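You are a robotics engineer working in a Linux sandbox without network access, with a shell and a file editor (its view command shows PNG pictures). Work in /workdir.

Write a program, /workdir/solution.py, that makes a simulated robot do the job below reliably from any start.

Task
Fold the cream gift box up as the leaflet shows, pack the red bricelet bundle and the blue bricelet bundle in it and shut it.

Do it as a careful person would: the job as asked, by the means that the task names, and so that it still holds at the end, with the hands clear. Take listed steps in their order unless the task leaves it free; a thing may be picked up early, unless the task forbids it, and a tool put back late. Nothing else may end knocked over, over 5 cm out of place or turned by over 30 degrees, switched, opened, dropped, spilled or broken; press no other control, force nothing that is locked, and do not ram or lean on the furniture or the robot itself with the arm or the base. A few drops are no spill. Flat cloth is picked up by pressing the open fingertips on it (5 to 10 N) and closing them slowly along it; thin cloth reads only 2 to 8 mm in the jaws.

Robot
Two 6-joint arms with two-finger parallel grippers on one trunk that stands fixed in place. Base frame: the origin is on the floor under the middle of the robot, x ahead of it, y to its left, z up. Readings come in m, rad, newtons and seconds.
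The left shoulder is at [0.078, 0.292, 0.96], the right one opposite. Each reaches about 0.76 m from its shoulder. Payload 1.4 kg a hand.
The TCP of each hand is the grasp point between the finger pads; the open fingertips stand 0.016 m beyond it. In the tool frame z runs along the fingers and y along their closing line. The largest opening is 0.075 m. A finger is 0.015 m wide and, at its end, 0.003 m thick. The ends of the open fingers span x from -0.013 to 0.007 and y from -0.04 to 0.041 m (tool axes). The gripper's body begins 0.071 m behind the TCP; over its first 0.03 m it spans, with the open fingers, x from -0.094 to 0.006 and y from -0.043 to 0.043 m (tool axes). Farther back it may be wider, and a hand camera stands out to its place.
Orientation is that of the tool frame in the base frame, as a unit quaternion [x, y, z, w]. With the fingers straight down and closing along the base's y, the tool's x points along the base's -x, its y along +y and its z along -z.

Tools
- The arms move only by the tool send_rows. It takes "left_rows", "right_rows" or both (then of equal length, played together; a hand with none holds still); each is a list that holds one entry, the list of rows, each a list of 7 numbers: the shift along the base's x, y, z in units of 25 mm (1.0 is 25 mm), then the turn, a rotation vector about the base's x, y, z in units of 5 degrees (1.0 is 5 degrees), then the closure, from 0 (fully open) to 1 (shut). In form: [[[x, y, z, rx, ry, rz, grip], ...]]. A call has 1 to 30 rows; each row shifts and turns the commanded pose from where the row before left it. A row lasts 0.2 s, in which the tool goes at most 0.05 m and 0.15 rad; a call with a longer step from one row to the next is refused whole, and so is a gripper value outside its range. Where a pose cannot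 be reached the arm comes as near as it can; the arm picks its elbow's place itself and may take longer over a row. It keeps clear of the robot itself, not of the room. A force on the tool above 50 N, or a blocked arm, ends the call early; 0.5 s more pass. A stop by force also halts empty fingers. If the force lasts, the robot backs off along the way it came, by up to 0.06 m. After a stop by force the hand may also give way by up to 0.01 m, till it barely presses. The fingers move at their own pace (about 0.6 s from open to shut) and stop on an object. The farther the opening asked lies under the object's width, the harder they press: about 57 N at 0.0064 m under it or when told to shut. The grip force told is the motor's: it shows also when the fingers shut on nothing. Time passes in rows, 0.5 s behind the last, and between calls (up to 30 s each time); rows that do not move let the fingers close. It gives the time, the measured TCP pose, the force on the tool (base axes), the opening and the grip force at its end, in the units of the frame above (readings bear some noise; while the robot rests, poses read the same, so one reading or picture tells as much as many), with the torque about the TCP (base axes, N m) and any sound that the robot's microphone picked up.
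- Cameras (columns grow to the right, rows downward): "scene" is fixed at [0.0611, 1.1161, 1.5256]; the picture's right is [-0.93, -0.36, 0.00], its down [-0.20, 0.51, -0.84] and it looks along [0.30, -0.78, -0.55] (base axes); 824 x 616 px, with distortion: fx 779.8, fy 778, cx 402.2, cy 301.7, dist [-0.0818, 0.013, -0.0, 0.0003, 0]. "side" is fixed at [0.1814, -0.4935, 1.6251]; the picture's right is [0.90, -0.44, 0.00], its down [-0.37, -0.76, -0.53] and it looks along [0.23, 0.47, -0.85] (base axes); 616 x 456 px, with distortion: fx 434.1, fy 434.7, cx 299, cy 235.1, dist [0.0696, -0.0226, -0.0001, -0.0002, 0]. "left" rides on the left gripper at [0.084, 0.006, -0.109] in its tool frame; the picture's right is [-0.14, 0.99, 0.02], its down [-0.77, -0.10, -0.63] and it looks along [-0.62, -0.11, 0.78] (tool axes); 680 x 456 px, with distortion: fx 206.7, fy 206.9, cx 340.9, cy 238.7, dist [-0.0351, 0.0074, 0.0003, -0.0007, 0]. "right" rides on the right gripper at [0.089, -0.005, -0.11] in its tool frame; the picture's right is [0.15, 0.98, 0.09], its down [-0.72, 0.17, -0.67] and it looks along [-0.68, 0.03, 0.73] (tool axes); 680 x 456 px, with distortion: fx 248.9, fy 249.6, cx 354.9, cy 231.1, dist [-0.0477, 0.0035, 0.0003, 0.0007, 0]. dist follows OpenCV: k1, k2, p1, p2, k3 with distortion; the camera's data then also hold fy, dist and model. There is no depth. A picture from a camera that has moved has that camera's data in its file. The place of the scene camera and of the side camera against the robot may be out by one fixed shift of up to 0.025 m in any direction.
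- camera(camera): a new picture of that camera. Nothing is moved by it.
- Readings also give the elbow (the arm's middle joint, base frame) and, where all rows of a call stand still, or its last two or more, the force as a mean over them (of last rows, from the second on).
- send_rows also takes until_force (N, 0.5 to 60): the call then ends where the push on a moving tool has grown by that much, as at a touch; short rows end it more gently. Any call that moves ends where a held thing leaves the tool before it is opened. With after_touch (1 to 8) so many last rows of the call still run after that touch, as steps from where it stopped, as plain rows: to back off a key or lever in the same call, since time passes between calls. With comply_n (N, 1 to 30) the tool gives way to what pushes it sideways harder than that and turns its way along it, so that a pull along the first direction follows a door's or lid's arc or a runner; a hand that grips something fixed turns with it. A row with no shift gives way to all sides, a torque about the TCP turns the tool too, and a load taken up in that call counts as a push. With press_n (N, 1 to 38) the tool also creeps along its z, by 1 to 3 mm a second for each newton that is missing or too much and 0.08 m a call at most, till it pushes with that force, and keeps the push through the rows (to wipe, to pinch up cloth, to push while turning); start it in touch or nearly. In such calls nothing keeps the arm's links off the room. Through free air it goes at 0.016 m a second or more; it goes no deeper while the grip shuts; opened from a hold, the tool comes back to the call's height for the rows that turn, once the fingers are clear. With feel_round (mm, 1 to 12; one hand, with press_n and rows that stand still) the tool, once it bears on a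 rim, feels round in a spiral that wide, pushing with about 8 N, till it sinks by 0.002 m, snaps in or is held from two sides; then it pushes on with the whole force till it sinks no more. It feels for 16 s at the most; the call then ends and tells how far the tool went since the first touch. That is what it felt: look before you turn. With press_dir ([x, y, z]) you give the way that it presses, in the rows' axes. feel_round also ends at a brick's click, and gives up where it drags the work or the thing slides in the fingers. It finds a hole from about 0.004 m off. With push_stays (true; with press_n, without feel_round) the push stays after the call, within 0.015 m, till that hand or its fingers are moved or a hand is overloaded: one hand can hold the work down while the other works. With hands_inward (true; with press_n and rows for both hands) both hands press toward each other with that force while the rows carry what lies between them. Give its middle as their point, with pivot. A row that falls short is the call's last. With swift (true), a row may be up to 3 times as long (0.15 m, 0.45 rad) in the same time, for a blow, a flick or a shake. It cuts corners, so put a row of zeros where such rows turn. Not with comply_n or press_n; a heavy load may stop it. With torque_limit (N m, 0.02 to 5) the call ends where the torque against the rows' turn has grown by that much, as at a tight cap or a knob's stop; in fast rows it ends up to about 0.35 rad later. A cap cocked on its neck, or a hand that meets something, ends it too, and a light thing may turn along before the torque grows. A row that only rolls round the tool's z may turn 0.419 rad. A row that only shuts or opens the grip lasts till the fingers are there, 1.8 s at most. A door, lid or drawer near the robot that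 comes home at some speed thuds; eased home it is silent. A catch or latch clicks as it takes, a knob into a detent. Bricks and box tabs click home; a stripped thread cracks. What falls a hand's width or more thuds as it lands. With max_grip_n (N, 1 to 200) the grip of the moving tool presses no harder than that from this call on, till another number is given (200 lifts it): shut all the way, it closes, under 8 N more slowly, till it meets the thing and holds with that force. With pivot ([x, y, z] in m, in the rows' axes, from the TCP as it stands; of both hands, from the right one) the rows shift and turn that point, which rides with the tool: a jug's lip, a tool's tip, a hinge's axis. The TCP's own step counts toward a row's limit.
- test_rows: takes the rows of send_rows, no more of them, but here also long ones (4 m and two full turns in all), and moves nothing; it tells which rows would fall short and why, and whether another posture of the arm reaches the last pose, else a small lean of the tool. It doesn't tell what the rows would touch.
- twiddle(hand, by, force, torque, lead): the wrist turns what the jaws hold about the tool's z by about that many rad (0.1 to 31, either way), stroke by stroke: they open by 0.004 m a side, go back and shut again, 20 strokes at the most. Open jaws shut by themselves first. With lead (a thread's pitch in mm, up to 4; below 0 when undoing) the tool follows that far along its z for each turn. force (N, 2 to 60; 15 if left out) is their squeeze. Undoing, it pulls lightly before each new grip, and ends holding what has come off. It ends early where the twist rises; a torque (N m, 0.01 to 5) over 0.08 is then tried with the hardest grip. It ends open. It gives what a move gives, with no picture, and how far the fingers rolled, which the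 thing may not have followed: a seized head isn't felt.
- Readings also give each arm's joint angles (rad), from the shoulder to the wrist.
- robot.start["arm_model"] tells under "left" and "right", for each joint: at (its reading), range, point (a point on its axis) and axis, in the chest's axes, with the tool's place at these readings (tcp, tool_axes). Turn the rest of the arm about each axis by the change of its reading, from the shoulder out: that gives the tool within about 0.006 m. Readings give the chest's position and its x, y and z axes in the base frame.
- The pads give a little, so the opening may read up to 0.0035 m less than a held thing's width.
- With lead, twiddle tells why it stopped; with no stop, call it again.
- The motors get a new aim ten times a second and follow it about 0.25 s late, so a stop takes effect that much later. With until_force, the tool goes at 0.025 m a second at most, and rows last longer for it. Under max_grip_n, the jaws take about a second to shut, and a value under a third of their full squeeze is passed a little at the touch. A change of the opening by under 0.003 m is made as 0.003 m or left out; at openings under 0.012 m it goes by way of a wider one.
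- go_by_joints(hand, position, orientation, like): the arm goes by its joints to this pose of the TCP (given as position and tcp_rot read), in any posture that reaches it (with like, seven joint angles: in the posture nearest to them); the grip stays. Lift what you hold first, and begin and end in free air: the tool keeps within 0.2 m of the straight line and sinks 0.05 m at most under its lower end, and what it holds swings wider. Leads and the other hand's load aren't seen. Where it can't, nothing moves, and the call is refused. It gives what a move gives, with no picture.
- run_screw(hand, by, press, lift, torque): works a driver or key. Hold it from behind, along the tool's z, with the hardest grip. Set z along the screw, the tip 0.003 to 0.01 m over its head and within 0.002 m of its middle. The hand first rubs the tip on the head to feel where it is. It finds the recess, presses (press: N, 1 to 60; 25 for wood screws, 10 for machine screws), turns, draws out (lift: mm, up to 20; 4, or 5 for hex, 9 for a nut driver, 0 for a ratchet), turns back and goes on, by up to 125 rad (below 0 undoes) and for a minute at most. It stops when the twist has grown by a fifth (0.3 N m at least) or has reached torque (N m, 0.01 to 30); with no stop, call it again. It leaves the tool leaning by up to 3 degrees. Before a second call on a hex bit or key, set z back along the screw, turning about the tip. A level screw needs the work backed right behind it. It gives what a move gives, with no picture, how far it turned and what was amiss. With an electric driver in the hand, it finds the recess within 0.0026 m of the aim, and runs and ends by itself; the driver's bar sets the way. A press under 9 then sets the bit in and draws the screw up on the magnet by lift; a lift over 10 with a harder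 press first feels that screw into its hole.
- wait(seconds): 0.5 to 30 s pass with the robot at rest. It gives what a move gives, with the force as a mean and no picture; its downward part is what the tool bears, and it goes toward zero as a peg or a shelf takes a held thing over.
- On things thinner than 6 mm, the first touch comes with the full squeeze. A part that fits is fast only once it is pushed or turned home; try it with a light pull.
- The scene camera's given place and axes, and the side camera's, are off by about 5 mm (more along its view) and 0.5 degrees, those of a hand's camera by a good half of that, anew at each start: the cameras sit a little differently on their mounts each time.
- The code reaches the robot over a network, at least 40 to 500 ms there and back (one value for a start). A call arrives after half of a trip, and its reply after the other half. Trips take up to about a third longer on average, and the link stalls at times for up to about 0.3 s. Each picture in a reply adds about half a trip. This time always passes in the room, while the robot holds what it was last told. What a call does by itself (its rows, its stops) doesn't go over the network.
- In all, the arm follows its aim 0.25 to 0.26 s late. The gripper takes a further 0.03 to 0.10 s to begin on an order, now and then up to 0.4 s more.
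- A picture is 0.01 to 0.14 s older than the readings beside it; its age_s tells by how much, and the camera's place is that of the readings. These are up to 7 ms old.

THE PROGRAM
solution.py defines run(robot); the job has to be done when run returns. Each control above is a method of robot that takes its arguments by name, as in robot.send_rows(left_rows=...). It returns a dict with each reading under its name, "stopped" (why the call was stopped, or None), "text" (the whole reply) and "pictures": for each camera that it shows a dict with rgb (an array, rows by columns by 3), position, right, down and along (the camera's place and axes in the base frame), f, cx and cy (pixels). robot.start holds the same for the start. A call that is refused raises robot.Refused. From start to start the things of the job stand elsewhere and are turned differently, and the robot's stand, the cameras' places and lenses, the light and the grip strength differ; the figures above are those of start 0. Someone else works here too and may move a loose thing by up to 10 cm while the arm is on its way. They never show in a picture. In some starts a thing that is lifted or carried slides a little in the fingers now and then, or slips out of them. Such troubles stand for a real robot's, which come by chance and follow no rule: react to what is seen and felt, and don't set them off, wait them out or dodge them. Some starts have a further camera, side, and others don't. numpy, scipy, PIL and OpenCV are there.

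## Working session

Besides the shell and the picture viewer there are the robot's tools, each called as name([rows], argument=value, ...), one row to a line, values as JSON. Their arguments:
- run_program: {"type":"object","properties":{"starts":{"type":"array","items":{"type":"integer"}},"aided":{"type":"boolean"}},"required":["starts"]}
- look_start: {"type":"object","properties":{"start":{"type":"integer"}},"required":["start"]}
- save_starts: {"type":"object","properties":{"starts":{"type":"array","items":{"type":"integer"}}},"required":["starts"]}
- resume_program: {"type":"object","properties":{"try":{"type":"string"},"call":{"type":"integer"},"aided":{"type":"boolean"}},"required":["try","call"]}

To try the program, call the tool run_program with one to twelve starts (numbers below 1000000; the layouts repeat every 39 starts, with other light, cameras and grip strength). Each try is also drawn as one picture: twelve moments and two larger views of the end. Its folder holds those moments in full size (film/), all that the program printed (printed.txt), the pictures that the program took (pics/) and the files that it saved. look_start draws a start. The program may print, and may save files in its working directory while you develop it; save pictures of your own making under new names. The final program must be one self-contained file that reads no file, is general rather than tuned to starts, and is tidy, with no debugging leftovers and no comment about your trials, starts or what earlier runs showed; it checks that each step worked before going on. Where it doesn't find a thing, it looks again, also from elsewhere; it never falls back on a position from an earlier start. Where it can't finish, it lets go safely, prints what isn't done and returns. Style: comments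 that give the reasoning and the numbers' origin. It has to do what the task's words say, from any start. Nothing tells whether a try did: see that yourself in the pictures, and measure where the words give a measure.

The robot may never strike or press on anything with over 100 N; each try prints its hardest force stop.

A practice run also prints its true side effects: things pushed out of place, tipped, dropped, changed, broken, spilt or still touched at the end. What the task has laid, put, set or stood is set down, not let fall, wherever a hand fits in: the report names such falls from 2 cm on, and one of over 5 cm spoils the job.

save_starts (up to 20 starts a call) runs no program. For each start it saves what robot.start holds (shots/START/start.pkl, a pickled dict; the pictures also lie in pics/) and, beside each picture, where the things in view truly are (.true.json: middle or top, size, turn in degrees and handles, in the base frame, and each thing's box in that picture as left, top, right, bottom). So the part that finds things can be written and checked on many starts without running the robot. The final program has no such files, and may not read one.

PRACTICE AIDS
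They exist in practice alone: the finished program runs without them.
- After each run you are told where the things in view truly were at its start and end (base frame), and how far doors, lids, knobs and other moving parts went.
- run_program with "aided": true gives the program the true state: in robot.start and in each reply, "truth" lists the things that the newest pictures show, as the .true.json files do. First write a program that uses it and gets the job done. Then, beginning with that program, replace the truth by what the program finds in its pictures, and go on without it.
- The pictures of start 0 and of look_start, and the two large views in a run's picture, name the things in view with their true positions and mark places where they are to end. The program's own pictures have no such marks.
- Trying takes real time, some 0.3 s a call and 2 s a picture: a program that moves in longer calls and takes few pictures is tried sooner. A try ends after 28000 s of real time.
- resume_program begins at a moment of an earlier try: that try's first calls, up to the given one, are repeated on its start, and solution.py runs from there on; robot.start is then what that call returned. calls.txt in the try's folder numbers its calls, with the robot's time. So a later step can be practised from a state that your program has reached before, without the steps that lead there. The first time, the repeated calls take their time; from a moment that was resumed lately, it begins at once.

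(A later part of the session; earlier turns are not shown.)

```bash
cd /workdir && ls && wc -l src/* && cat src/g_fold.py
```

```text
__pycache__
dev
mk.sh
pics
runs
shots
solution.py
src
start0
tmp
    97 src/a_head.py
   337 src/b_arm.py
   183 src/c_box.py
   348 src/d_see.py
   137 src/e_table.py
   137 src/f_bench.py
   483 src/g_fold.py
   408 src/h_job.py
  2130 total
# --------------------------------------------------------------------------------------
# The folds. All places and directions here are in the frame of the box.
# --------------------------------------------------------------------------------------

X, Y = AHEAD, LEFT
SPRING_BACK = 0.58        # let go, a crease keeps this much of the angle at which it was held
END = {TRAY: -Y, LID: Y}  # each hand leans toward its own end, away from the other hand


def at(x, y, z=0.0):
    return np.array([x, y, z])


def holding(role, lean=41, inward=8):
    """The gripper's body, which stands out opposite the camera, turns away from the other hand."""
    return stance(-END[role] * 0.3 - X, END[role] * lean - X * inward)


def astride(lean):
    """The jaws open along y, and the wrist leans along y by this angle."""
    return tipped(Y * lean) @ stance(-X, -X * 6)


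def scooping(out, side, lean):
    """The flat pad of the outer finger faces a panel's edge, undercutting it by 8 degrees."""
    return tipped(out * 8) @ stance(side, side * lean)


class Crease(NamedTuple):
    """A crease seen along its line; angles count from the flat panel upward."""
    hinge: np.ndarray
    out: np.ndarray

    def ray(self, angle):
        return self.out * cos(angle) + UP * sin(angle)

    def at(self, radius, angle):
        return self.hinge + radius * self.ray(angle)

    def radius(self, point):
        return np.hypot((point - self.hinge) @ UP, (point - self.hinge) @ self.out)

    def angle(self, point):
        return 90 - heading([(point - self.hinge) @ UP, (point - self.hinge) @ self.out])


class PanelJob(NamedTuple):
    """A panel that lies flat on the table, and how the hands stand to fold it."""
    name: object
    role: int              # the hand that folds it
    crease: Crease
    height: float          # from the crease to the panel's edge
    axes: np.ndarray
    held: np.ndarray       # where the other hand holds the blank down
    holding: np.ndarray
    ears: tuple = ()       # those that hang on it; they end bent back by some 42 degrees


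class Folds:
    """The hands' moves for each fold.

    A fresh crease gives at about 0.25 N m, which is 5 N at a wall's edge, and is soft after
    that. As it springs back, a wall that is to stand upright has to be bent to 155 degrees or
    more, and held there for two seconds. Each move leaves the folds that it expects in the
    model of the box, for the next look to check.
    """

    def __init__(self, bench):
        self.rig, self.box, self.hands = bench.rig, bench.box, bench.hands
        self.width, self.depth, self.height = self.box.pattern.size
        self.lid_start = self.depth / 2 + self.height
        self.lid_length = self.depth - 0.01
        self.lid_end = self.lid_start + self.lid_length
        self.flap = self.height - 0.009
        self.front = Crease(at(-0.008, -self.depth / 2, CARD / 2), -Y)
        self.back = Crease(at(-0.008, self.depth / 2), Y)
        self.lid_hinge = Crease(self.back.at(self.height, 90), Y)
        self.rim = at(-0.008, (RIM - self.depth) / 2, self.height)
        self.felt = dict.fromkeys(self.box.folds, 0)  # how often each crease was felt to go all the way

    def together(self, ways, **options):
        self.rig.move({own.hand: map(own.to_base, way) for own, way in ways.items()}, **options)

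    def approach(self, goals):
        """Bring the hands over all walls to these waypoints."""
        self.rig.deploy({own.hand: own.to_base(goal._replace(over=goal.over or HIGH))
                         for own, goal in goals.items()})

    @staticmethod
    def above(place, axes):
        """The shut fingers, ready to press on a place."""
        return To(place + UP * 0.015, axes, 0.0, finger=NONE)

    @staticmethod
    def hold(hand, place, force):
        hand.move(To(place - UP * 0.002), To(push=-UP * force), speed=0.03)

    def withdraw(self):
        """Take the push off gently where the tips have got to, and go straight up."""
        self.together({hand: [To(hand.tip, push=NONE, rows=7),
                              To(level(hand.tip) + UP * max(HIGH, hand.tip[2]))] for hand in self.hands})

    @staticmethod
    def check_pinch(hand, thickness=CARD):
        """The pads give by a millimetre or so; card that is held askew reads thicker."""
        if not 0.25 * thickness < hand.hand.opening < thickness + 0.003:
            raise Setback(f"the jaws closed to {hand.hand.opening * 1000:.1f} mm")

    @staticmethod
    def touch_down(worker, crease):
        """Set the finger on the table. Gives the crease at the table's height as it was felt."""
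        worker.move(To(level(worker.aim) - UP * 0.004, rows=5), To(push=-UP * 4.5, rows=3))
        return Crease(level(crease.hinge) + UP * worker.tip[2], crease.out)

    def scoop(self, job, force, goal):
        """Raise a panel that lies low: push on its edge toward the crease with this force, and rise."""
        worker, holder = self.hands[job.role], self.hands[1 - job.role]
        crease, height = self.touch_down(worker, job.crease), job.height
        out, held, start = crease.out, -UP * 26, level(worker.aim) + UP * 0.008
        # A push that misses the holding finger would spin the blank round it.
        toward = level(holder.aim - worker.tip)
        aside = toward / -(toward @ out) + out
        # With less than 4 N on the table, the joints' friction may float the finger over the edge.
        self.together({worker: [To(crease.at(height - 0.002, 0), push=(aside - out) * 3 - UP * 4.5, rows=8),
                                To(push=(aside - out) * 8 - UP * 4, rows=9)],
                       holder: [To(rows=8), To(push=held - (aside - out) * 4, rows=9)]})
        # The push grows with the crease's load. The edge is lost if the blank gives way, so the
        # holding finger answers all of it but the 4 N that the table's friction takes.
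        angle, lift, push = 0.0, -2.0, 8.0
        for _ in range(24):
            if angle < goal:
                push = min(push + 1.2, force)
                self.together({worker: [To(crease.at(height - 0.002, angle + 5), rows=2,
                                           push=crease.ray(angle + 90) * lift + (aside - crease.ray(angle)) * push)],
                               holder: [To(push=held - (aside - out) * (push - 4), rows=2)]})
                before, angle = angle, crease.angle(worker.tip)
                lift += 0.8 if angle - before < 4 else 0.0
        NOTE("scoop", crease.radius(worker.tip) / height, crease.angle(worker.tip), before, lift)
        if angle > 75 or not 0.55 < crease.radius(worker.tip) / height < 1.15:
            self.together({worker: [To(start + UP * HIGH, push=NONE, rows=8)], holder: [To(push=held, rows=2)]})
            raise Setback("the finger has lost the panel's edge")
        self.together({worker: [To(worker.tip, push=NONE, rows=8), To(level(start) + UP * worker.tip[2]), To(start)],
                       holder: [To(push=held, rows=8)]})

    @staticmethod
    def crank(worker, crease, radius, goal, stride, steady=None):
        """Push a panel round to an angle, always square to where the finger has got to.

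        A further push is either `steady`, or drags the finger along the panel to its radius.
        """
        force, angle = 3.0, crease.angle(worker.tip)
        for _ in range(20):
            if angle >= goal:
                return
            drag = crease.ray(angle) * np.clip(500 * (radius - crease.radius(worker.tip)), -4, 4)
            worker.move(To(crease.at(radius, angle + stride), rows=3,
                           push=crease.ray(angle + 100) * force + (drag if steady is None else steady)))
            before, angle = angle, crease.angle(worker.tip)
            if angle - before < 0.4 * stride:
                force = min(force + 1.5, 14)

    def fold_over(self, job, goal, moment=0.0):
        """Bend a panel till the finger is at `goal`, then press it on down with this moment."""
        worker, holder = self.hands[job.role], self.hands[1 - job.role]
        crease, height = job.crease, job.height
        # The outer finger goes before the panel's edge, while the inner one spans the panel.
        self.approach({worker: To(crease.at(height + 0.011, 0) + UP * 0.012, job.axes, height + 0.01, finger=crease.out),
                       holder: self.above(job.held, job.holding)})
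        self.hold(holder, job.held, 26)
        raised = 40 if self.felt[job.name] else self.box.folds[job.name]
        if raised < 12:
            # At first only the very tip meets the edge, and holds half of its push sideways: enough
            # to leave the edge 3 mm off the table. There it meets the flat pad, which cannot slip.
            self.scoop(job, 15, 27)
            self.scoop(job, 11, 42)
        worker.move(To(jaws=height + 0.02))
        crease = self.touch_down(worker, crease)
        # The edge now stands off the table and meets the pad 16 mm up; it rolls on the pad
        # till the fingertip lies against the panel.
        radius, lower, first = height - 0.014, 0.016 * crease.ray(82), np.clip(raised, 20, 40)
        self.together({worker: [To(crease.at(height, first) - lower + crease.out * 0.017, push=NONE, rows=3),
                                To(crease.at(height, first) - lower, push=-crease.out * 6, rows=6)]
                       + [To(crease.at(height, angle) - lower, rows=1,
                             jaws=np.interp(angle, [first, 70], [height + 0.02, 0.04]),
                             push=crease.ray(angle + 90) * 4 - crease.ray(angle) * 6 * cos(angle))
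                          for angle in span(first + 2, 82, 5)],
                       holder: [To(rows=3), To(push=crease.out * 4 - UP * 26, rows=6)]})
        self.crank(worker, crease, radius, goal, 15 if moment else 8)
        lever = crease.radius(worker.tip)
        if moment:
            force = moment * (1 + 0.2 * self.felt[job.name]) / min(lever, radius)
            worker.move(To(crease.at(radius, 164), push=crease.ray(254) * min(force, 30)))
        worker.move(To(rows=12))
        NOTE("pressed", crease.angle(worker.tip), lever / height)
        # With the panel under it, the finger stays at least 10 degrees over the floor.
        if goal <= crease.angle(worker.tip) < min(goal + 45, 175) and lever < 1.2 * height:
            self.felt[job.name] += 1
            self.box.folds.update({job.name: SPRING_BACK * crease.angle(worker.tip), **dict.fromkeys(job.ears, -42)})
        self.together({worker: [To(worker.tip, push=NONE)]
                       + [To(crease.at(radius, angle)) for angle in span(goal - 10, 70, 25)]
                       + [To(crease.at(height + 0.015, 75))],
                       holder: [To(push=-UP * 14, rows=5)]}, speed=0.05)
        self.withdraw()

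    def side_job(self, name, role, hinge, height, held):
        """The hands cross when the far panel is folded, so the holding one has to lean more."""
        side = name[1]
        return PanelJob(name, role, Crease(hinge, side * X), height, scooping(side * X, END[role], 24),
                        held, holding(1 - role) if side == FAR else holding(1 - role, 30, -4))

    def wall_job(self, side):
        job = self.side_job(("wall", side), TRAY, at(side * self.width / 2, -0.012), self.height,
                            at(-side * (self.width / 2 - 0.035), 0.02))
        return job._replace(ears=(("front ear", side), ("back ear", side)))

    def wing_job(self, side):
        return self.side_job(("wing", side), LID, at(side * (self.width / 2 - 0.0044), self.lid_end - 0.06),
                             self.height - 0.0085, at(-side * (self.width / 2 - 0.04), self.lid_end - 0.085))

    def flap_job(self):
        return PanelJob("flap", LID, Crease(at(0, self.lid_end), Y), self.flap, scooping(Y, -X, 8),
                        at(0, self.lid_start + 0.06), astride(-28))

    def ear_pose(self, side, end, angle, radius=0.04):
        """Tip and axes that pinch an ear from above when it is turned in by this angle."""
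        along = end * Y * cos(angle) - side * X * sin(angle)
        corner = at(side * self.width / 2, end * (self.depth / 2 - CARD), self.height - 0.0195)
        return corner + along * radius, stance(side * along)

    def ear_holder(self):
        return at(0, self.lid_start + 0.08), holding(LID, 26)

    def ear(self, side, end):
        worker, holder = self.hands
        name = "back ear" if end > 0 else "front ear", side
        now = self.box.folds[name]
        # The wrist cannot turn as far back as the ear may stand, so the wide jaws gather it in
        # from anywhere between -48 and 25 degrees.
        first, middle = (10, -29) if now < 20 else (now, now)
        around, axes = self.ear_pose(side, end, middle, 0.033)[0], self.ear_pose(side, end, first)[1]
        self.approach({worker: To(around + UP * 0.04, axes, 0.07 if now < 20 else 0.045, finger=NONE),
                       holder: self.above(*self.ear_holder())})
        self.hold(holder, self.ear_holder()[0], 18)
        worker.move(To(around), To(*self.ear_pose(side, end, first, 0.033), 0.025, rows=5),
                    To(*self.ear_pose(side, end, first), rows=2), To(jaws=0.0, rows=3), speed=0.06)
        self.check_pinch(worker)
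        worker.move(*(To(*self.ear_pose(side, end, angle), twist=0.07 * side * end, rows=1)
                      for angle in span(first, 165, 7)), To(rows=10))
        NOTE("twist")
        self.check_pinch(worker)
        self.felt[name] += 1
        self.box.folds[name] = SPRING_BACK * 160
        worker.move(*(To(*self.ear_pose(side, end, angle), twist=0.0, rows=1) for angle in span(165, 98, 7)),
                    To(jaws=0.02, rows=3))
        self.withdraw()

    def front_grips(self):
        """Where the lid's hand lifts the near wall, and where it then holds the floor."""
        return ((at(-self.width / 2, 0.01, self.height - 0.02), stance(Y, Y * 15)),
                (at(0, self.depth / 2 - 0.056), stance(Y, Y * 35)))

    def bend_front(self):
        """Raise front and inner wall as one, and bend the inner wall over the ears.

        This long panel would buckle if it were scooped, so the box is tilted to get under it.
        """
        worker, holder = self.hands
        front, length = self.front, 2 * self.height + 0.005
        (wall, pinching), floor = self.front_grips()
        self.approach({holder: To(wall + UP * 0.04, pinching, 0.045, finger=NONE),
                       worker: To(front.at(length + 0.025, 0) + UP * 0.008, astride(-45), 0.04, finger=-Y)})
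        holder.move(To(wall), To(jaws=0.0, rows=4), To(wall + UP * 0.02, tipped(Y * 3) @ pinching, rows=4),
                    speed=0.06)
        NOTE("tilt", holder.hand.opening * 1000)
        worker.move(To(front.at(length - 0.016, 0) + UP * 0.005), speed=0.05)
        holder.move(To(wall + UP * 0.008), To(jaws=0.03, rows=4), To(wall + UP * 0.055), speed=0.06)
        self.approach({holder: self.above(*floor)})
        self.hold(holder, floor[0], 22)
        worker.move(*(To(front.at(length - 0.02, angle), astride(np.interp(angle, [30, 88], [-45, -5])),
                         push=front.ray(angle + 90) * 3, rows=1) for angle in span(8, 88, 4)))
        NOTE("up")
        top = Crease(front.at(self.height, 90), -Y)
        self.crank(worker, top, 0.036, 188, 15, Y * 3)
        worker.move(To(rows=8))
        NOTE("over")
        worker.move(To(worker.tip, push=NONE),
                    *(To(top.at(0.034, angle) - Y * 0.0002 * (200 - angle)) for angle in span(200, 100, 20)),
                    To(top.at(0.058, 20)))
        self.box.folds.update(front=SPRING_BACK * 88, rim=SPRING_BACK * 88)
        self.withdraw()

    def lock_front(self):
        """Take front and inner wall between the jaws, squeeze them together, press the tabs home."""
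        worker, holder = self.hands
        front, radius = self.front, self.height - 0.011
        floor = self.front_grips()[1]
        self.approach({holder: self.above(*floor),
                       worker: To(front.at(self.height + 0.01, 10), astride(-48), WIDE, over=0.11, finger=-Y)})
        self.hold(holder, floor[0], 22)
        # The outer finger raises the front wall while the inner one reaches over the inner wall.
        worker.move(*(To(front.at(radius, angle), push=front.ray(angle + 90) * min(3, angle / 25), rows=1)
                      for angle in span(12, 84, 6)))
        NOTE("up")
        # The inner fingertip has to pass over that wall's edge and come down on its face: a pad
        # that squeezed the edge would fold the rim up instead of the wall down.
        worker.move(To(front.at(radius, 88), astride(-62), push=Y * 3, rows=5), To(jaws=0.8 * self.height, rows=5),
                    To(rows=3), max_grip_n=20)
        NOTE("shut", worker.hand.opening * 1000)
        worker.move(To(axes=astride(-40), push=Y * 3 - UP * 2, rows=5), To(axes=astride(0), push=Y * 2 - UP * 4, rows=9))
        NOTE("over", worker.hand.opening * 1000)
        force = 3
        for height, jaws in ((0.55 * self.height, 0.7 * self.height), (0.017, 0.55 * self.height)):
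            place = front.at(height, 90) - Y * CARD
            worker.move(To(place, jaws=jaws, push=Y * 2 - UP * force, rows=5))
            while worker.tip[2] > height + 0.002 and force < 22:
                force += 3
                worker.move(To(push=Y * 2 - UP * force))
            NOTE("sink", force, worker.hand.opening * 1000)
        # The tabs scrape over the floor; rocking the wall outward lifts them on to their slots.
        push = Y * 2 - UP * 3
        for rock in (5, 8, 11):
            worker.move(To(place, astride(0), 0.014, push, rows=6, finger=-Y), To(rows=2))
            NOTE("tuck", worker.hand.opening * 1000)
            if worker.hand.opening > 0.03:
                raise Setback("the inner wall does not go down")
            worker.move(To(level(self.rim) + UP * worker.tip[2], jaws=0.0, push=-UP * 4, rows=2, finger=NONE),
                        To(rows=4), To(axes=astride(-rock), push=NONE, rows=4), To(rows=2), max_grip_n=200)
            worker.move(To(axes=astride(2), rows=4))
            NOTE("rock", worker.hand.opening * 1000)
            if worker.hand.opening < RIM + CARD:
                break
            worker.move(To(jaws=0.024, push=push, rows=5))
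        else:
            raise Setback("the tabs stick on the floor")
        # A light squeeze keeps the tabs over their slots, while the pad drags the inner wall down.
        worker.move(To(rows=5), max_grip_n=14)
        for force in (14, 22, 28, 33):
            if self.rig.clicks < 2 and worker.tip[2] > CARD:
                worker.move(To(level(worker.aim) + UP * worker.tip[2], push=-UP * force), To(rows=2))
                NOTE("slip", force)
        worker.move(To(level(worker.aim) + UP * worker.tip[2], push=-UP * 3, rows=6))
        worker.move(To(jaws=WIDE, push=NONE, rows=8), max_grip_n=200)
        NOTE("open")
        kept = 1 if self.rig.clicks >= 2 else SPRING_BACK
        self.box.folds.update(front=kept * 90, rim=kept * 80, inner=kept * 100)
        self.withdraw()

    def bend_back(self):
        """Raise the back wall by pulling the lid up by its flap, and lay it down again.

        The pull keeps the lid straight, so that it is the crease at the floor that gives. To
        get a finger under the flap, the box is tilted by its front wall.
        """
        holder, worker = self.hands
        grip, edge = self.rim - UP * 0.03, at(self.rim[0], self.lid_end + self.flap)
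        self.approach({holder: To(grip + UP * 0.05, astride(0), 0.045, over=0.1, finger=NONE),
                       worker: To(edge + at(0, 0.018, 0.008), astride(45), WIDE, finger=Y)})
        tilted = self.front.hinge + tipped(-Y * 7) @ (grip - self.front.hinge)
        holder.move(To(grip), To(jaws=0.0, rows=4), To(tilted, astride(-7), rows=4), speed=0.06)
        NOTE("tilt", holder.hand.opening * 1000)
        slid = Y * (holder.tip - tilted)[1]
        worker.move(To(edge + slid + at(0, -0.018, 0.006), push=-Y), speed=0.05)
        holder.move(To(grip + slid, astride(0), push=-UP * 10, rows=6))
        NOTE("under")
        self.box.centre, back = self.box.to_base(Y * (holder.tip - grip)[1]), self.back

        def flap(angle):
            return back.at(self.height + self.lid_length, angle) + back.ray(45) * (self.flap - 0.022)

        worker.move(To(flap(12), jaws=0.0, push=NONE, rows=6), To(rows=2))
        NOTE("pinch", worker.hand.opening * 1000)
        self.check_pinch(worker)
        for first, last in ((14, 92), (90, 4)):
            angles, sense = span(first, last, 3), np.sign(last - first)
            self.together({
                worker: [To(flap(a), push=back.ray(a) * 4 + back.ray(a + 90) * sense, rows=1) for a in angles],
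                holder: [To(push=-UP * 10 - Y * 3 * cos(a), rows=1) for a in angles]})
            NOTE("arc")
            self.check_pinch(worker)
            self.felt["back"] += back.angle(worker.tip) > 75
        self.box.folds.update(back=8, flap=18)
        worker.move(To(flap(1), push=-UP * 2, rows=2), To(rows=8), To(jaws=0.03, push=NONE, rows=4),
                    To(flap(1) + back.ray(45) * 0.05))
        holder.move(To(jaws=0.03, push=NONE, rows=5))
        self.withdraw()

    def lift_lid(self):
        """Lifted once by the foot of its flap, the lid stays high enough for a finger to get under it."""
        back, length = self.back, self.height + self.lid_length
        self.hands[LID].move(
            To(back.at(length, 3), push=-Y * 2.5),
            *(To(back.at(length, angle), push=back.ray(angle + 90) * 0.5 - back.ray(angle) * 2.5, rows=1)
              for angle in span(5, 50, 2)),
            To(back.at(length + 0.02, 47), push=NONE),
            *(To(back.at(length + 0.04, angle), rows=3) for angle in span(42, 2, 12)), speed=0.05)

    def raise_lid(self):
        """Hold the box down by its rim, and swing back wall and lid up and over with a finger."""
        front_hand, back_hand = self.hands
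        back, hinge, radius = self.back, self.lid_hinge, self.lid_length - 0.042
        grip, lying = self.rim - UP * 0.015, self.box.lid_angle < 45
        self.approach({back_hand: To(back.at(self.height + self.lid_length + 0.045, 2), astride(45), 0.0, finger=NONE)})
        if lying:
            # Shutting the jaws on the front wall draws it exactly under the fingertips.
            self.approach({front_hand: To(grip + UP * 0.035, astride(0), 0.03, over=0.1, finger=NONE)})
            front_hand.move(To(grip), To(jaws=0.0, rows=4), To(rows=1), speed=0.06)
            self.check_pinch(front_hand, RIM + CARD)
            self.box.centre = self.box.to_base(Y * (front_hand.tip - grip)[1])
            front_hand.move(To(jaws=0.03, rows=4))
        self.approach({front_hand: self.above(self.rim, astride(-35))})
        self.hold(front_hand, self.rim, 10)
        if lying:
            self.lift_lid()
        back_hand.move(To(back.at(self.height + radius + 0.022, 2), push=-Y),
                       *(To(back.at(self.height + radius + np.interp(angle, [0, 50], [0.02, 0]), angle),
                            push=back.ray(angle + 90), rows=1) for angle in span(2, 89, 3)))
        NOTE("up")
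        back_hand.move(*(To(hinge.at(radius, angle), astride(np.interp(angle, [90, 135], [45, 55])),
                            push=hinge.ray(angle + 90) * 1.5, rows=1) for angle in span(93, 144, 3)))
        NOTE("lid")

    def tuck_flap(self):
        """Take the raised lid's corner between the fingers, and lead the flap in behind the front wall."""
        front_hand, back_hand = self.hands
        hinge = self.lid_hinge

        def on_flap(angle, outside, depth=0.5 * self.flap):
            return hinge.at(self.lid_length + outside, angle) + hinge.ray(angle + 90) * depth

        # One finger goes before the flap and the other on the lid, which frees the other hand
        # to back the box up.
        front_hand.move(To(front_hand.tip, push=NONE, rows=5), To(front_hand.tip + UP * 0.018),
                        To(self.rim + at(0, -0.05, 0.025)), To(on_flap(145, 0.08, -0.005), finger=-Y),
                        To(on_flap(145, 0.06, -0.005), astride(5), 1.3 * self.flap),
                        To(on_flap(145, 0.035, 0.01)), To(on_flap(148, 0.035)))
        NOTE("straddle")
        stop = self.back.at(self.height - 0.018, 90) + Y * 0.005
        back_hand.move(To(back_hand.aim + hinge.ray(45) * 0.03, push=NONE),
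                       To(stop + at(0, 0.03, 0.05), astride(25)), To(stop + Y * 0.025), To(stop, push=-Y * 2))
        front_hand.move(To(on_flap(149, 0.005), push=-hinge.ray(149)), speed=0.03)
        # The flap has to stand at about 107 degrees: at 95 it lands on the rim, and past 120 it
        # loses its spring. With the give of both arms, the finger then reads 13 mm under the lid.
        angle, force = 149.0, 1.0
        for _ in range(45):
            if front_hand.tip[2] > self.height + CARD + 0.008:
                self.together({front_hand: [To(on_flap(angle, -0.012), astride(154 - angle), rows=2,
                                               push=hinge.ray(angle + 90) - hinge.ray(angle) * force)],
                               back_hand: [To(push=-Y * max(2, 0.85 * force), rows=2)]})
                under = (on_flap(angle, 0) + Y * (back_hand.tip - stop)[1] - front_hand.tip) @ hinge.ray(angle)
                NOTE("bend", angle, force, under * 1000)
                force = np.clip(force + np.clip(150 * (0.0135 - under), -0.6, 0.8), 0, 13)
                angle += 2 if under > 0.012 or force == 13 else 0
        NOTE("in")
        # The hand rolls upright, so that the inner finger takes the lid further down while the
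        # outer one lets go of the flap. That one comes down on the rim when the lid is level.
        push = -UP * 4
        front_hand.move(To(push=push + Y * force, rows=2))
        front_hand.move(To(front_hand.aim - Y * 0.004, astride(-3), 1.3 * self.flap + 0.004, push + Y * 2, rows=6))
        NOTE("roll")
        self.together({front_hand: [To(self.rim + at(0, WIDE, CARD), astride(2), WIDE, push / 2, rows=6, finger=Y)],
                       back_hand: [To(push=NONE, rows=6), To(stop + Y * 0.03, rows=5)]})
        NOTE("free")

    def shut(self):
        """Swing the lid over, tuck its flap in and press it down; a lid that is nearly shut is only pressed."""
        front_hand, back_hand = self.hands
        if self.box.lid_angle < 163:
            self.raise_lid()
            self.tuck_flap()
        else:
            self.approach({front_hand: To(self.rim + at(0, WIDE, 0.04), astride(2), WIDE, over=0.12, finger=Y)})
            front_hand.move(To(self.rim + at(0, WIDE, CARD)), speed=0.03)
        # Nothing stops the lid from sinking into the box, so it is pressed no harder than needed.
        for force in span(3, 12, 1):
            if front_hand.tip[2] > self.height + CARD / 2:
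                front_hand.move(To(push=-UP * force))
        front_hand.move(To(rows=10))
        NOTE("pressed")
        # Should the lid spring open, it slides past a finger that rises this high.
        self.approach({back_hand: To(at(0, self.lid_start + 0.09, 0.13), astride(10))})
        front_hand.move(To(front_hand.tip, push=NONE, rows=4), To(front_hand.tip + UP * (self.lid_length + 0.02)))
        NOTE("left")
        self.box.folds.update(back=90, lid=90, flap=90)
```

```bash
cd /workdir && cat src/b_arm.py
```

```text
# --------------------------------------------------------------------------------------
# The arms
# --------------------------------------------------------------------------------------

# Sizes, joint ranges (rad) and the crook of the forearm (rad) are those of the arm model.
SHOULDER = np.array([0.06, 0.3, 0.96])
SHOULDER_PLATE = np.array([[-0.08, -0.45, 0.81], [0.18, 0.45, 0.91]])  # corners, 15 mm to spare
SHOULDER_LINK, UPPER_ARM, FOREARM, WRIST_LINK = 0.02, 0.264, 0.2522, 0.074
CROOK = 0.24
WRIST_TO_TCP = np.array([0.044, 0.0, 0.166])
CAMERA_ON_TOOL = np.array([0.09, 0.0, -0.115])
BODY_ON_TOOL = np.array([-0.04, 0.0, -0.08])
FINGERTIP = 0.016
WIDE = 0.075
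GENTLE_STRIDE = 0.012  # a row this long changes a push by about 2 N
# 0.02 rad inside the stops; the elbow stays 0.18 rad short of straight, where it is singular.
JOINT_MIN = np.array([-2.56, -1.515, CROOK + 0.18, -1.515, 0.055, -2.04])
JOINT_MAX = np.array([3.0, 2.04, 3.03, 1.515, 3.085, 2.04])
# Room that a pose should leave to these stops (rad), for pushes and for the arm's errors.
JOINT_ROOM = np.array([0.2, 0.2, 0.6, 0.3, 0.3, 0.25])
# Each joint is a spring (N m/rad) that trails its aim by its friction (rad), and its
# weight holds it a little to one side (rad). So a push is had by aiming beyond the place.
JOINT_SPRING = np.array([80.0, 80.0, 80.0, 10.0, 10.0, 10.0])
JOINT_FRICTION = np.array([0.005, 0.014, 0.012, 0.007, 0.007, 0.006])
JOINT_SAG = np.array([-0.001, 0.0, -0.007, 0.006, 0.0, -0.003])


class Arm:
    """Kinematics of one arm; `side` is +1 for the left one and -1 for the right one."""

    def __init__(self, side):
        self.shoulder = SHOULDER * [1, side, 1]
        self.sense = np.array([-side, 1, 1, 1, -side, -side])

    def joints(self, tcp, axes):
        """Joint angles (rad), elbow up, for one pose or a stack of poses."""
        x, z = axes[..., 0], axes[..., 2]
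        wrist = tcp - axes @ WRIST_TO_TCP - self.shoulder
        out = unit(level(wrist))
        pitch = np.arctan2(dot(z, out), z[..., 2]) % (2 * np.pi)
        far = norm(level(wrist)) - SHOULDER_LINK - WRIST_LINK * np.sin(pitch)
        high = wrist[..., 2] - WRIST_LINK * np.cos(pitch)
        cosine = (far**2 + high**2 - UPPER_ARM**2 - FOREARM**2) / (2 * UPPER_ARM * FOREARM)
        bend = np.arccos(np.clip(cosine, -1, 1))
        lift = np.arctan2(far, high) - np.arctan2(
            FOREARM * np.sin(bend), UPPER_ARM + FOREARM * np.cos(bend))
        unrolled = out * np.cos(pitch)[..., None] - UP * np.sin(pitch)[..., None]
        sense = self.sense[0]
        return np.stack([
            sense * np.arctan2(wrist[..., 1], wrist[..., 0]),
            lift,
            bend + CROOK,
            pitch - lift - bend - CROOK,
            np.pi / 2 - sense * np.arcsin(dot(z, np.cross(UP, out))),
            sense * np.arctan2(dot(np.cross(unrolled, x), z), dot(unrolled, x))], axis=-1)

    def chain(self, joints):
        """A point on each joint's axis, and the axis."""
        out = from_rotvec(UP * joints[0] * self.sense[0]) @ AHEAD
        across = np.cross(UP, out)
        pitch = joints[1:4].sum()
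        upper, fore, wrist, unrolled = (
            out * np.sin(angle) + UP * np.cos(angle)
            for angle in (joints[1], joints[1] + joints[2] - CROOK, pitch, pitch + np.pi / 2))
        along = wrist * np.sin(joints[4]) + across * np.cos(joints[4]) * self.sense[4]
        points = np.cumsum([self.shoulder, SHOULDER_LINK * out, UPPER_ARM * upper,
                            FOREARM * fore, WRIST_LINK * wrist, NONE], axis=0)
        return points, np.array([UP, across, across, across, unrolled, along]) * self.sense[:, None]

    def pose(self, joints):
        points, axes = self.chain(joints)
        z = axes[5] * self.sense[5]
        x = from_rotvec(axes[5] * joints[5]) @ axes[4] * self.sense[4]
        tool = np.column_stack([x, np.cross(z, x), z])
        return points[5] + tool @ WRIST_TO_TCP, tool

    def jacobian(self, joints, point):
        points, axes = self.chain(joints)
        return np.vstack([np.cross(axes, point - points).T, axes.T])


class To(NamedTuple):
    """A waypoint of a hand. What is left out stays as it is; To(rows=n) is a pause."""
    tip: np.ndarray = None      # place of the leading fingertip
    axes: np.ndarray = None     # tool axes
    jaws: float = None          # opening
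    push: np.ndarray = None     # force that the tip is to exert
    twist: float = None         # torque about the vertical, N m
    rows: int = 0               # rows of 0.2 s to take; 0 leaves it to the speed
    over: float = None          # go up to this height, across, and down, instead of straight
    finger: np.ndarray = None   # from now on the tip on this side leads; NONE: the middle


class Pose(NamedTuple):
    """What a hand is told, as the robot reckons it."""
    tcp: np.ndarray
    axes: np.ndarray
    jaws: float


class Hand:
    """One hand, steered by the true place of a fingertip and the force it is to exert."""

    def __init__(self, rig, name, side):
        self.rig, self.name, self.arm = rig, name, Arm(side)
        self.outward = LEFT * side
        self.flaws = np.zeros(12)   # errors of the joints' zeros, of the arm's place and turn
        self.mount = np.zeros(6)    # shift and turn of the camera on its bracket
        self.finger = 0             # the leading tip: -1 or +1 along the tool's y, 0 between
        self.jaws = self.opening
        self.sent = self.take_stock()  # the pose that the robot aims at

    def take_stock(self):
        """Mean the hand to be where it is, without any push. Gives that pose."""
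        self.tcp, self.axes = self.corrected(*self.reading())
        self.push, self.twist = NONE, 0.0
        self.joints, self.trailing = self.arm.joints(*self.reading()), np.zeros(6)
        return Pose(*self.reading(), self.jaws)

    def reading(self):
        reply = self.rig.reply
        return (np.array(reply[self.name + "_position"], float),
                Rotation.from_quat(reply[self.name + "_tcp_rot"]).as_matrix())

    def error(self, tcp, axes):
        error = self.arm.jacobian(self.arm.joints(tcp, axes), tcp) @ self.flaws[:6] + self.flaws[6:]
        return error[:3], from_rotvec(error[3:])

    def corrected(self, tcp, axes):
        shift, turn = self.error(tcp, axes)
        return tcp + shift, turn @ axes

    def uncorrected(self, tcp, axes):
        guess = tcp, axes
        for _ in range(2):
            shift, turn = self.error(*guess)
            guess = tcp - shift, turn.T @ axes
        return guess

    def lead(self, jaws):
        """The leading fingertip in the tool frame."""
        return np.array([0.0, self.finger * jaws / 2, FINGERTIP])

    @property
    def tip(self):
        """Where the leading fingertip has got to."""
        tcp, axes = self.corrected(*self.reading())
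        return tcp + axes @ self.lead(self.jaws)

    @property
    def aim(self):
        """Where the leading fingertip was last sent."""
        return self.tcp + self.axes @ self.lead(self.jaws)

    @property
    def opening(self):
        return self.rig.reply[self.name + "_gripper_width"]

    def command(self, tip, axes, jaws, push, twist):
        """The pose to ask of the robot so that the tip comes to this place with this push."""
        lead = self.lead(jaws)
        self.tcp, self.axes, self.jaws = tip - axes @ lead, axes, jaws
        self.push, self.twist = push, twist
        tcp, axes = self.uncorrected(self.tcp, axes)
        tip = tcp + axes @ lead
        # High up or far out, wrist or elbow near their stops: lean toward the shoulder instead.
        for _ in range(40):
            joints = self.arm.joints(tip - axes @ lead, axes)
            excess = max(joints[3] - JOINT_MAX[3] + 0.025, JOINT_MIN[2] + 0.08 - joints[2])
            if excess < 0.002:
                break
            axes = from_rotvec(-self.arm.chain(joints)[1][1] * min(0.4 * excess, 0.03)) @ axes
        # Friction changes sides within 0.012 rad of a joint's turning back.
        self.trailing = np.clip(self.trailing + (joints - self.joints) / 0.006, -1, 1)
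        self.joints = joints
        torques = self.arm.jacobian(joints, tip).T @ np.r_[push, UP * twist]
        aims = joints + JOINT_FRICTION * self.trailing + JOINT_SAG + torques / JOINT_SPRING
        return Pose(*self.arm.pose(np.clip(aims, JOINT_MIN, JOINT_MAX)), jaws)

    def track(self, way, speed):
        """The pose for each row along these waypoints."""
        poses = []
        for point in way:
            if point.finger is not None:
                axes = self.axes if point.axes is None else point.axes
                self.finger = np.sign(axes[:, 1] @ point.finger)
            if point.over is not None:
                poses += self.track(self.detour(point), speed)
                continue
            start = To(self.aim, self.axes, self.jaws, self.push, self.twist)
            goal = To(*(old if new is None else new for old, new in zip(start, point)))
            shift, turn = goal.tip - start.tip, to_rotvec(goal.axes @ start.axes.T)
            # A push grows by 2 N a row at most, so that the soft arm does not overshoot.
            rows = point.rows or int(np.ceil(max(
                1, norm(shift) / (0.2 * speed), norm(turn) / min(0.12, 2 * speed),
                norm(goal.push - start.push) / 2)))
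            for part in np.arange(1, rows + 1) / rows:
                blend = [old + (new - old) * part for old, new in zip(start[2:5], goal[2:5])]
                poses.append(self.command(start.tip + shift * part, from_rotvec(turn * part) @ start.axes, *blend))
        return poses

    def detour(self, goal):
        here = level(self.aim) + UP * max(goal.over, self.aim[2])
        there = level(goal.tip) + UP * max(goal.over, goal.tip[2])
        way = [To(here, push=NONE, twist=0.0)]
        # The shorter way round may lead through the wrist's stop: go by the middle of its range.
        if abs(self.arm.joints(there, goal.axes)[5] - self.joints[5]) > 2.2:
            middle = (here + there) / 2
            way.append(To(middle, stance(self.arm.shoulder - middle)))
        return way + [To(there, goal.axes, goal.jaws), To(goal.tip)]

    def move(self, *way, **options):
        self.rig.move({self: way}, **options)

    def strain(self, tips, axes):
        """For a stack of poses: 0 where the arm has room to spare, over 1 where it has none."""
        tcp = tips - axes[..., 2] * FINGERTIP
        middle = np.unravel_index(norm(level(tcp) - AHEAD * 0.35 - self.outward * 0.15).argmin(),
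                                  tcp.shape[:-1])
        axes = np.broadcast_to(axes, tcp.shape + (3,))
        shift, turn = self.error(tcp[middle], axes[middle])
        tcp, axes = tcp - shift, turn.T @ axes
        joints = self.arm.joints(tcp, axes)
        room = np.minimum(joints - JOINT_MIN, JOINT_MAX - joints)
        wrist, *parts = (tcp + axes @ part for part in (-WRIST_TO_TCP, BODY_ON_TOOL, CAMERA_ON_TOOL,
                                                        (BODY_ON_TOOL + CAMERA_ON_TOOL) / 2))
        body, camera, bracket = (norm(level(part - np.clip(part, *SHOULDER_PLATE))) for part in parts)
        cramped = np.maximum(0, 1 - np.min([body - 0.055, camera - 0.02, bracket - 0.02], axis=0) / 0.04)
        # Once the elbow is straight, only the wrist's distance tells how far out of reach it is.
        stretched = np.maximum(0, norm(level(wrist - self.arm.shoulder)) - 0.5) * (room[..., 2] < 0) / 0.03
        return np.sum(np.maximum(0, 1 - room / JOINT_ROOM)**2, axis=-1) + cramped**2 + stretched

    def balls(self):
        """Centres and radii of balls that cover the arm, to tell what it hides in a picture."""
        tcp, axes = self.corrected(*self.reading())
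        links = self.arm.chain(self.arm.joints(tcp, axes))[0]
        half = self.opening / 2
        rods = [([0, s * (half + 0.002), 0.012], [-0.012, s * (half + 0.013), -0.05], 0.007, 0.02)
                for s in (-1, 1)]                                               # fingers
        rods += [([-0.04, -0.03, -0.08], [-0.04, 0.03, -0.08], 0.042, 0.042),   # their slide
                 ([-0.044, 0, -0.09], [-0.044, 0, -0.2], 0.05, 0.05),           # motor and wrist
                 ([0, 0, -0.12], CAMERA_ON_TOOL, 0.014, 0.024)]                 # camera
        rods = [(tcp + axes @ a, tcp + axes @ b, *radii) for a, b, *radii in rods]
        rods += [(a, b, 0.06, 0.06) for a, b in zip(links[1:4], links[2:5])]
        return np.vstack([np.linspace(np.r_[a, ra], np.r_[b, rb], 8) for a, b, ra, rb in rods])


class Rig:
    """Both hands and the link to the robot."""

    def __init__(self, robot):
        self.robot, self.reply = robot, robot.start
        self.hands = [Hand(self, "left", 1), Hand(self, "right", -1)]
        self.fixed_cameras = {}  # true place and axes of those that have been gauged
        self.clicks = 0
        self.in_step = True      # whether the robot aims exactly where the hands think it does

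    def move(self, ways, speed=0.1, **options):
        """Lead one hand or both, together, along their waypoints."""
        tracks = {hand: hand.track(way, speed) for hand, way in ways.items()}
        self.play([{hand: track[min(row, len(track) - 1)] for hand, track in tracks.items()}
                   for row in range(max(map(len, tracks.values())))], **options)

    def deploy(self, goals):
        """Send each hand to a waypoint; the one that goes farther outward first, to make room."""
        for hand in sorted(goals, key=lambda hand: (hand.aim - goals[hand].tip) @ hand.outward):
            hand.move(goals[hand], speed=0.18)

    def play(self, goals, stride=0.048, patience=2, **options):
        """Send rows through these poses. A row is at most `stride` long, and three times that in rad."""
        while goals:
            rows, passed = {hand: [] for hand in goals[0]}, []
            while goals and len(passed) < 30:
                steps = {hand: (pose.tcp - hand.sent.tcp, to_rotvec(pose.axes @ hand.sent.axes.T))
                         for hand, pose in goals[0].items()}
                part = stride / max(stride, *(max(norm(shift), norm(turn) / 3) for shift, turn in steps.values()))
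                for hand, (shift, turn) in steps.items():
                    hand.sent = Pose(hand.sent.tcp + part * shift, from_rotvec(part * turn) @ hand.sent.axes,
                                     goals[0][hand].jaws)
                    rows[hand].append(np.r_[part * shift / 0.025, part * np.degrees(turn) / 5,
                                            np.clip(1 - hand.sent.jaws / WIDE, 0, 1)].tolist())
                passed.append({hand: hand.sent for hand in steps})
                goals = goals[1:] if part == 1 else goals
            before = {hand: hand.reading() for hand in self.hands}
            self.reply = self.robot.send_rows(**{hand.name + "_rows": [own] for hand, own in rows.items()}, **options)
            self.clicks += str(self.reply.get("heard")).count("click")
            trouble = self.reply["stopped"] or "".join(re.findall(r".*short by.*", self.reply["text"]))
            if not trouble:
                continue
            row = min(map(int, re.findall(r"row (\d+)", trouble)), default=len(passed))
            meant = {hand: passed[row - 1].get(hand, hand.sent) for hand in self.hands}
            self.in_step = False
            for hand in self.hands:
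                # A stop puts both aims where the hands then are, and a hand that pressed springs back.
                stopped_at = before[hand] if norm(hand.push) > 17 else hand.reading()
                hand.sent = Pose(*stopped_at, hand.jaws) if self.reply["stopped"] else meant[hand]
            # The robot may take a push that is meant for a blocked arm, and card that gives
            # way between the jaws for a dropped load; and it does no harm if the aim of a
            # pushing hand is a few millimetres short. Then the move goes on.
            if not (patience and re.search(r"blocked|left the tool|short by 0\.00\d", trouble)
                    and any(norm(hand.push) > 3 for hand in rows)):
                raise Setback(trouble)
            patience -= 1
            NOTE("fix", "resume")
            self.play([meant], GENTLE_STRIDE, patience)
            goals = passed[row:] + goals

    def relax(self):
        """Take off all pushes where the tips have got to."""
        self.play([{hand: hand.take_stock() for hand in self.hands}], GENTLE_STRIDE)

    def free_hands(self, height):
        """Let go and rise. The jaws open fully first, since springy card would cling to them."""
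        with suppress(Setback, self.robot.Refused):
            self.relax()
            self.move({hand: [To(jaws=WIDE if hand.opening > 0.001 else 0.0, rows=5), To(rows=3)]
                       for hand in self.hands})
        # Hands that are too close to each other to rise have to part as well.
        for apart in (0, 0.03, 0.05):
            with suppress(Setback, self.robot.Refused):
                self.move({hand: [To(level(hand.aim) + hand.outward * apart + UP * max(height, hand.aim[2]), rows=12)]
                           for hand in self.hands}, max_grip_n=200)
                return self.regain_step()

    def regain_step(self):
        """In free air: make sure of the robot's aims again. A move by joints sets them anew."""
        for hand in self.hands:
            if not self.in_step or norm(hand.tip - hand.aim) > 0.008:
                NOTE("fix", "step", norm(hand.tip - hand.aim) * 1000)
                tcp, axes = hand.reading()
                self.reply = self.robot.go_by_joints(
                    hand=hand.name, position=(tcp + hand.outward * 0.02).tolist(),
                    orientation=Rotation.from_matrix(axes).as_quat().tolist(),
                    like=self.reply[hand.name + "_joint angles"])
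                hand.sent = hand.take_stock()
        self.in_step = True
```

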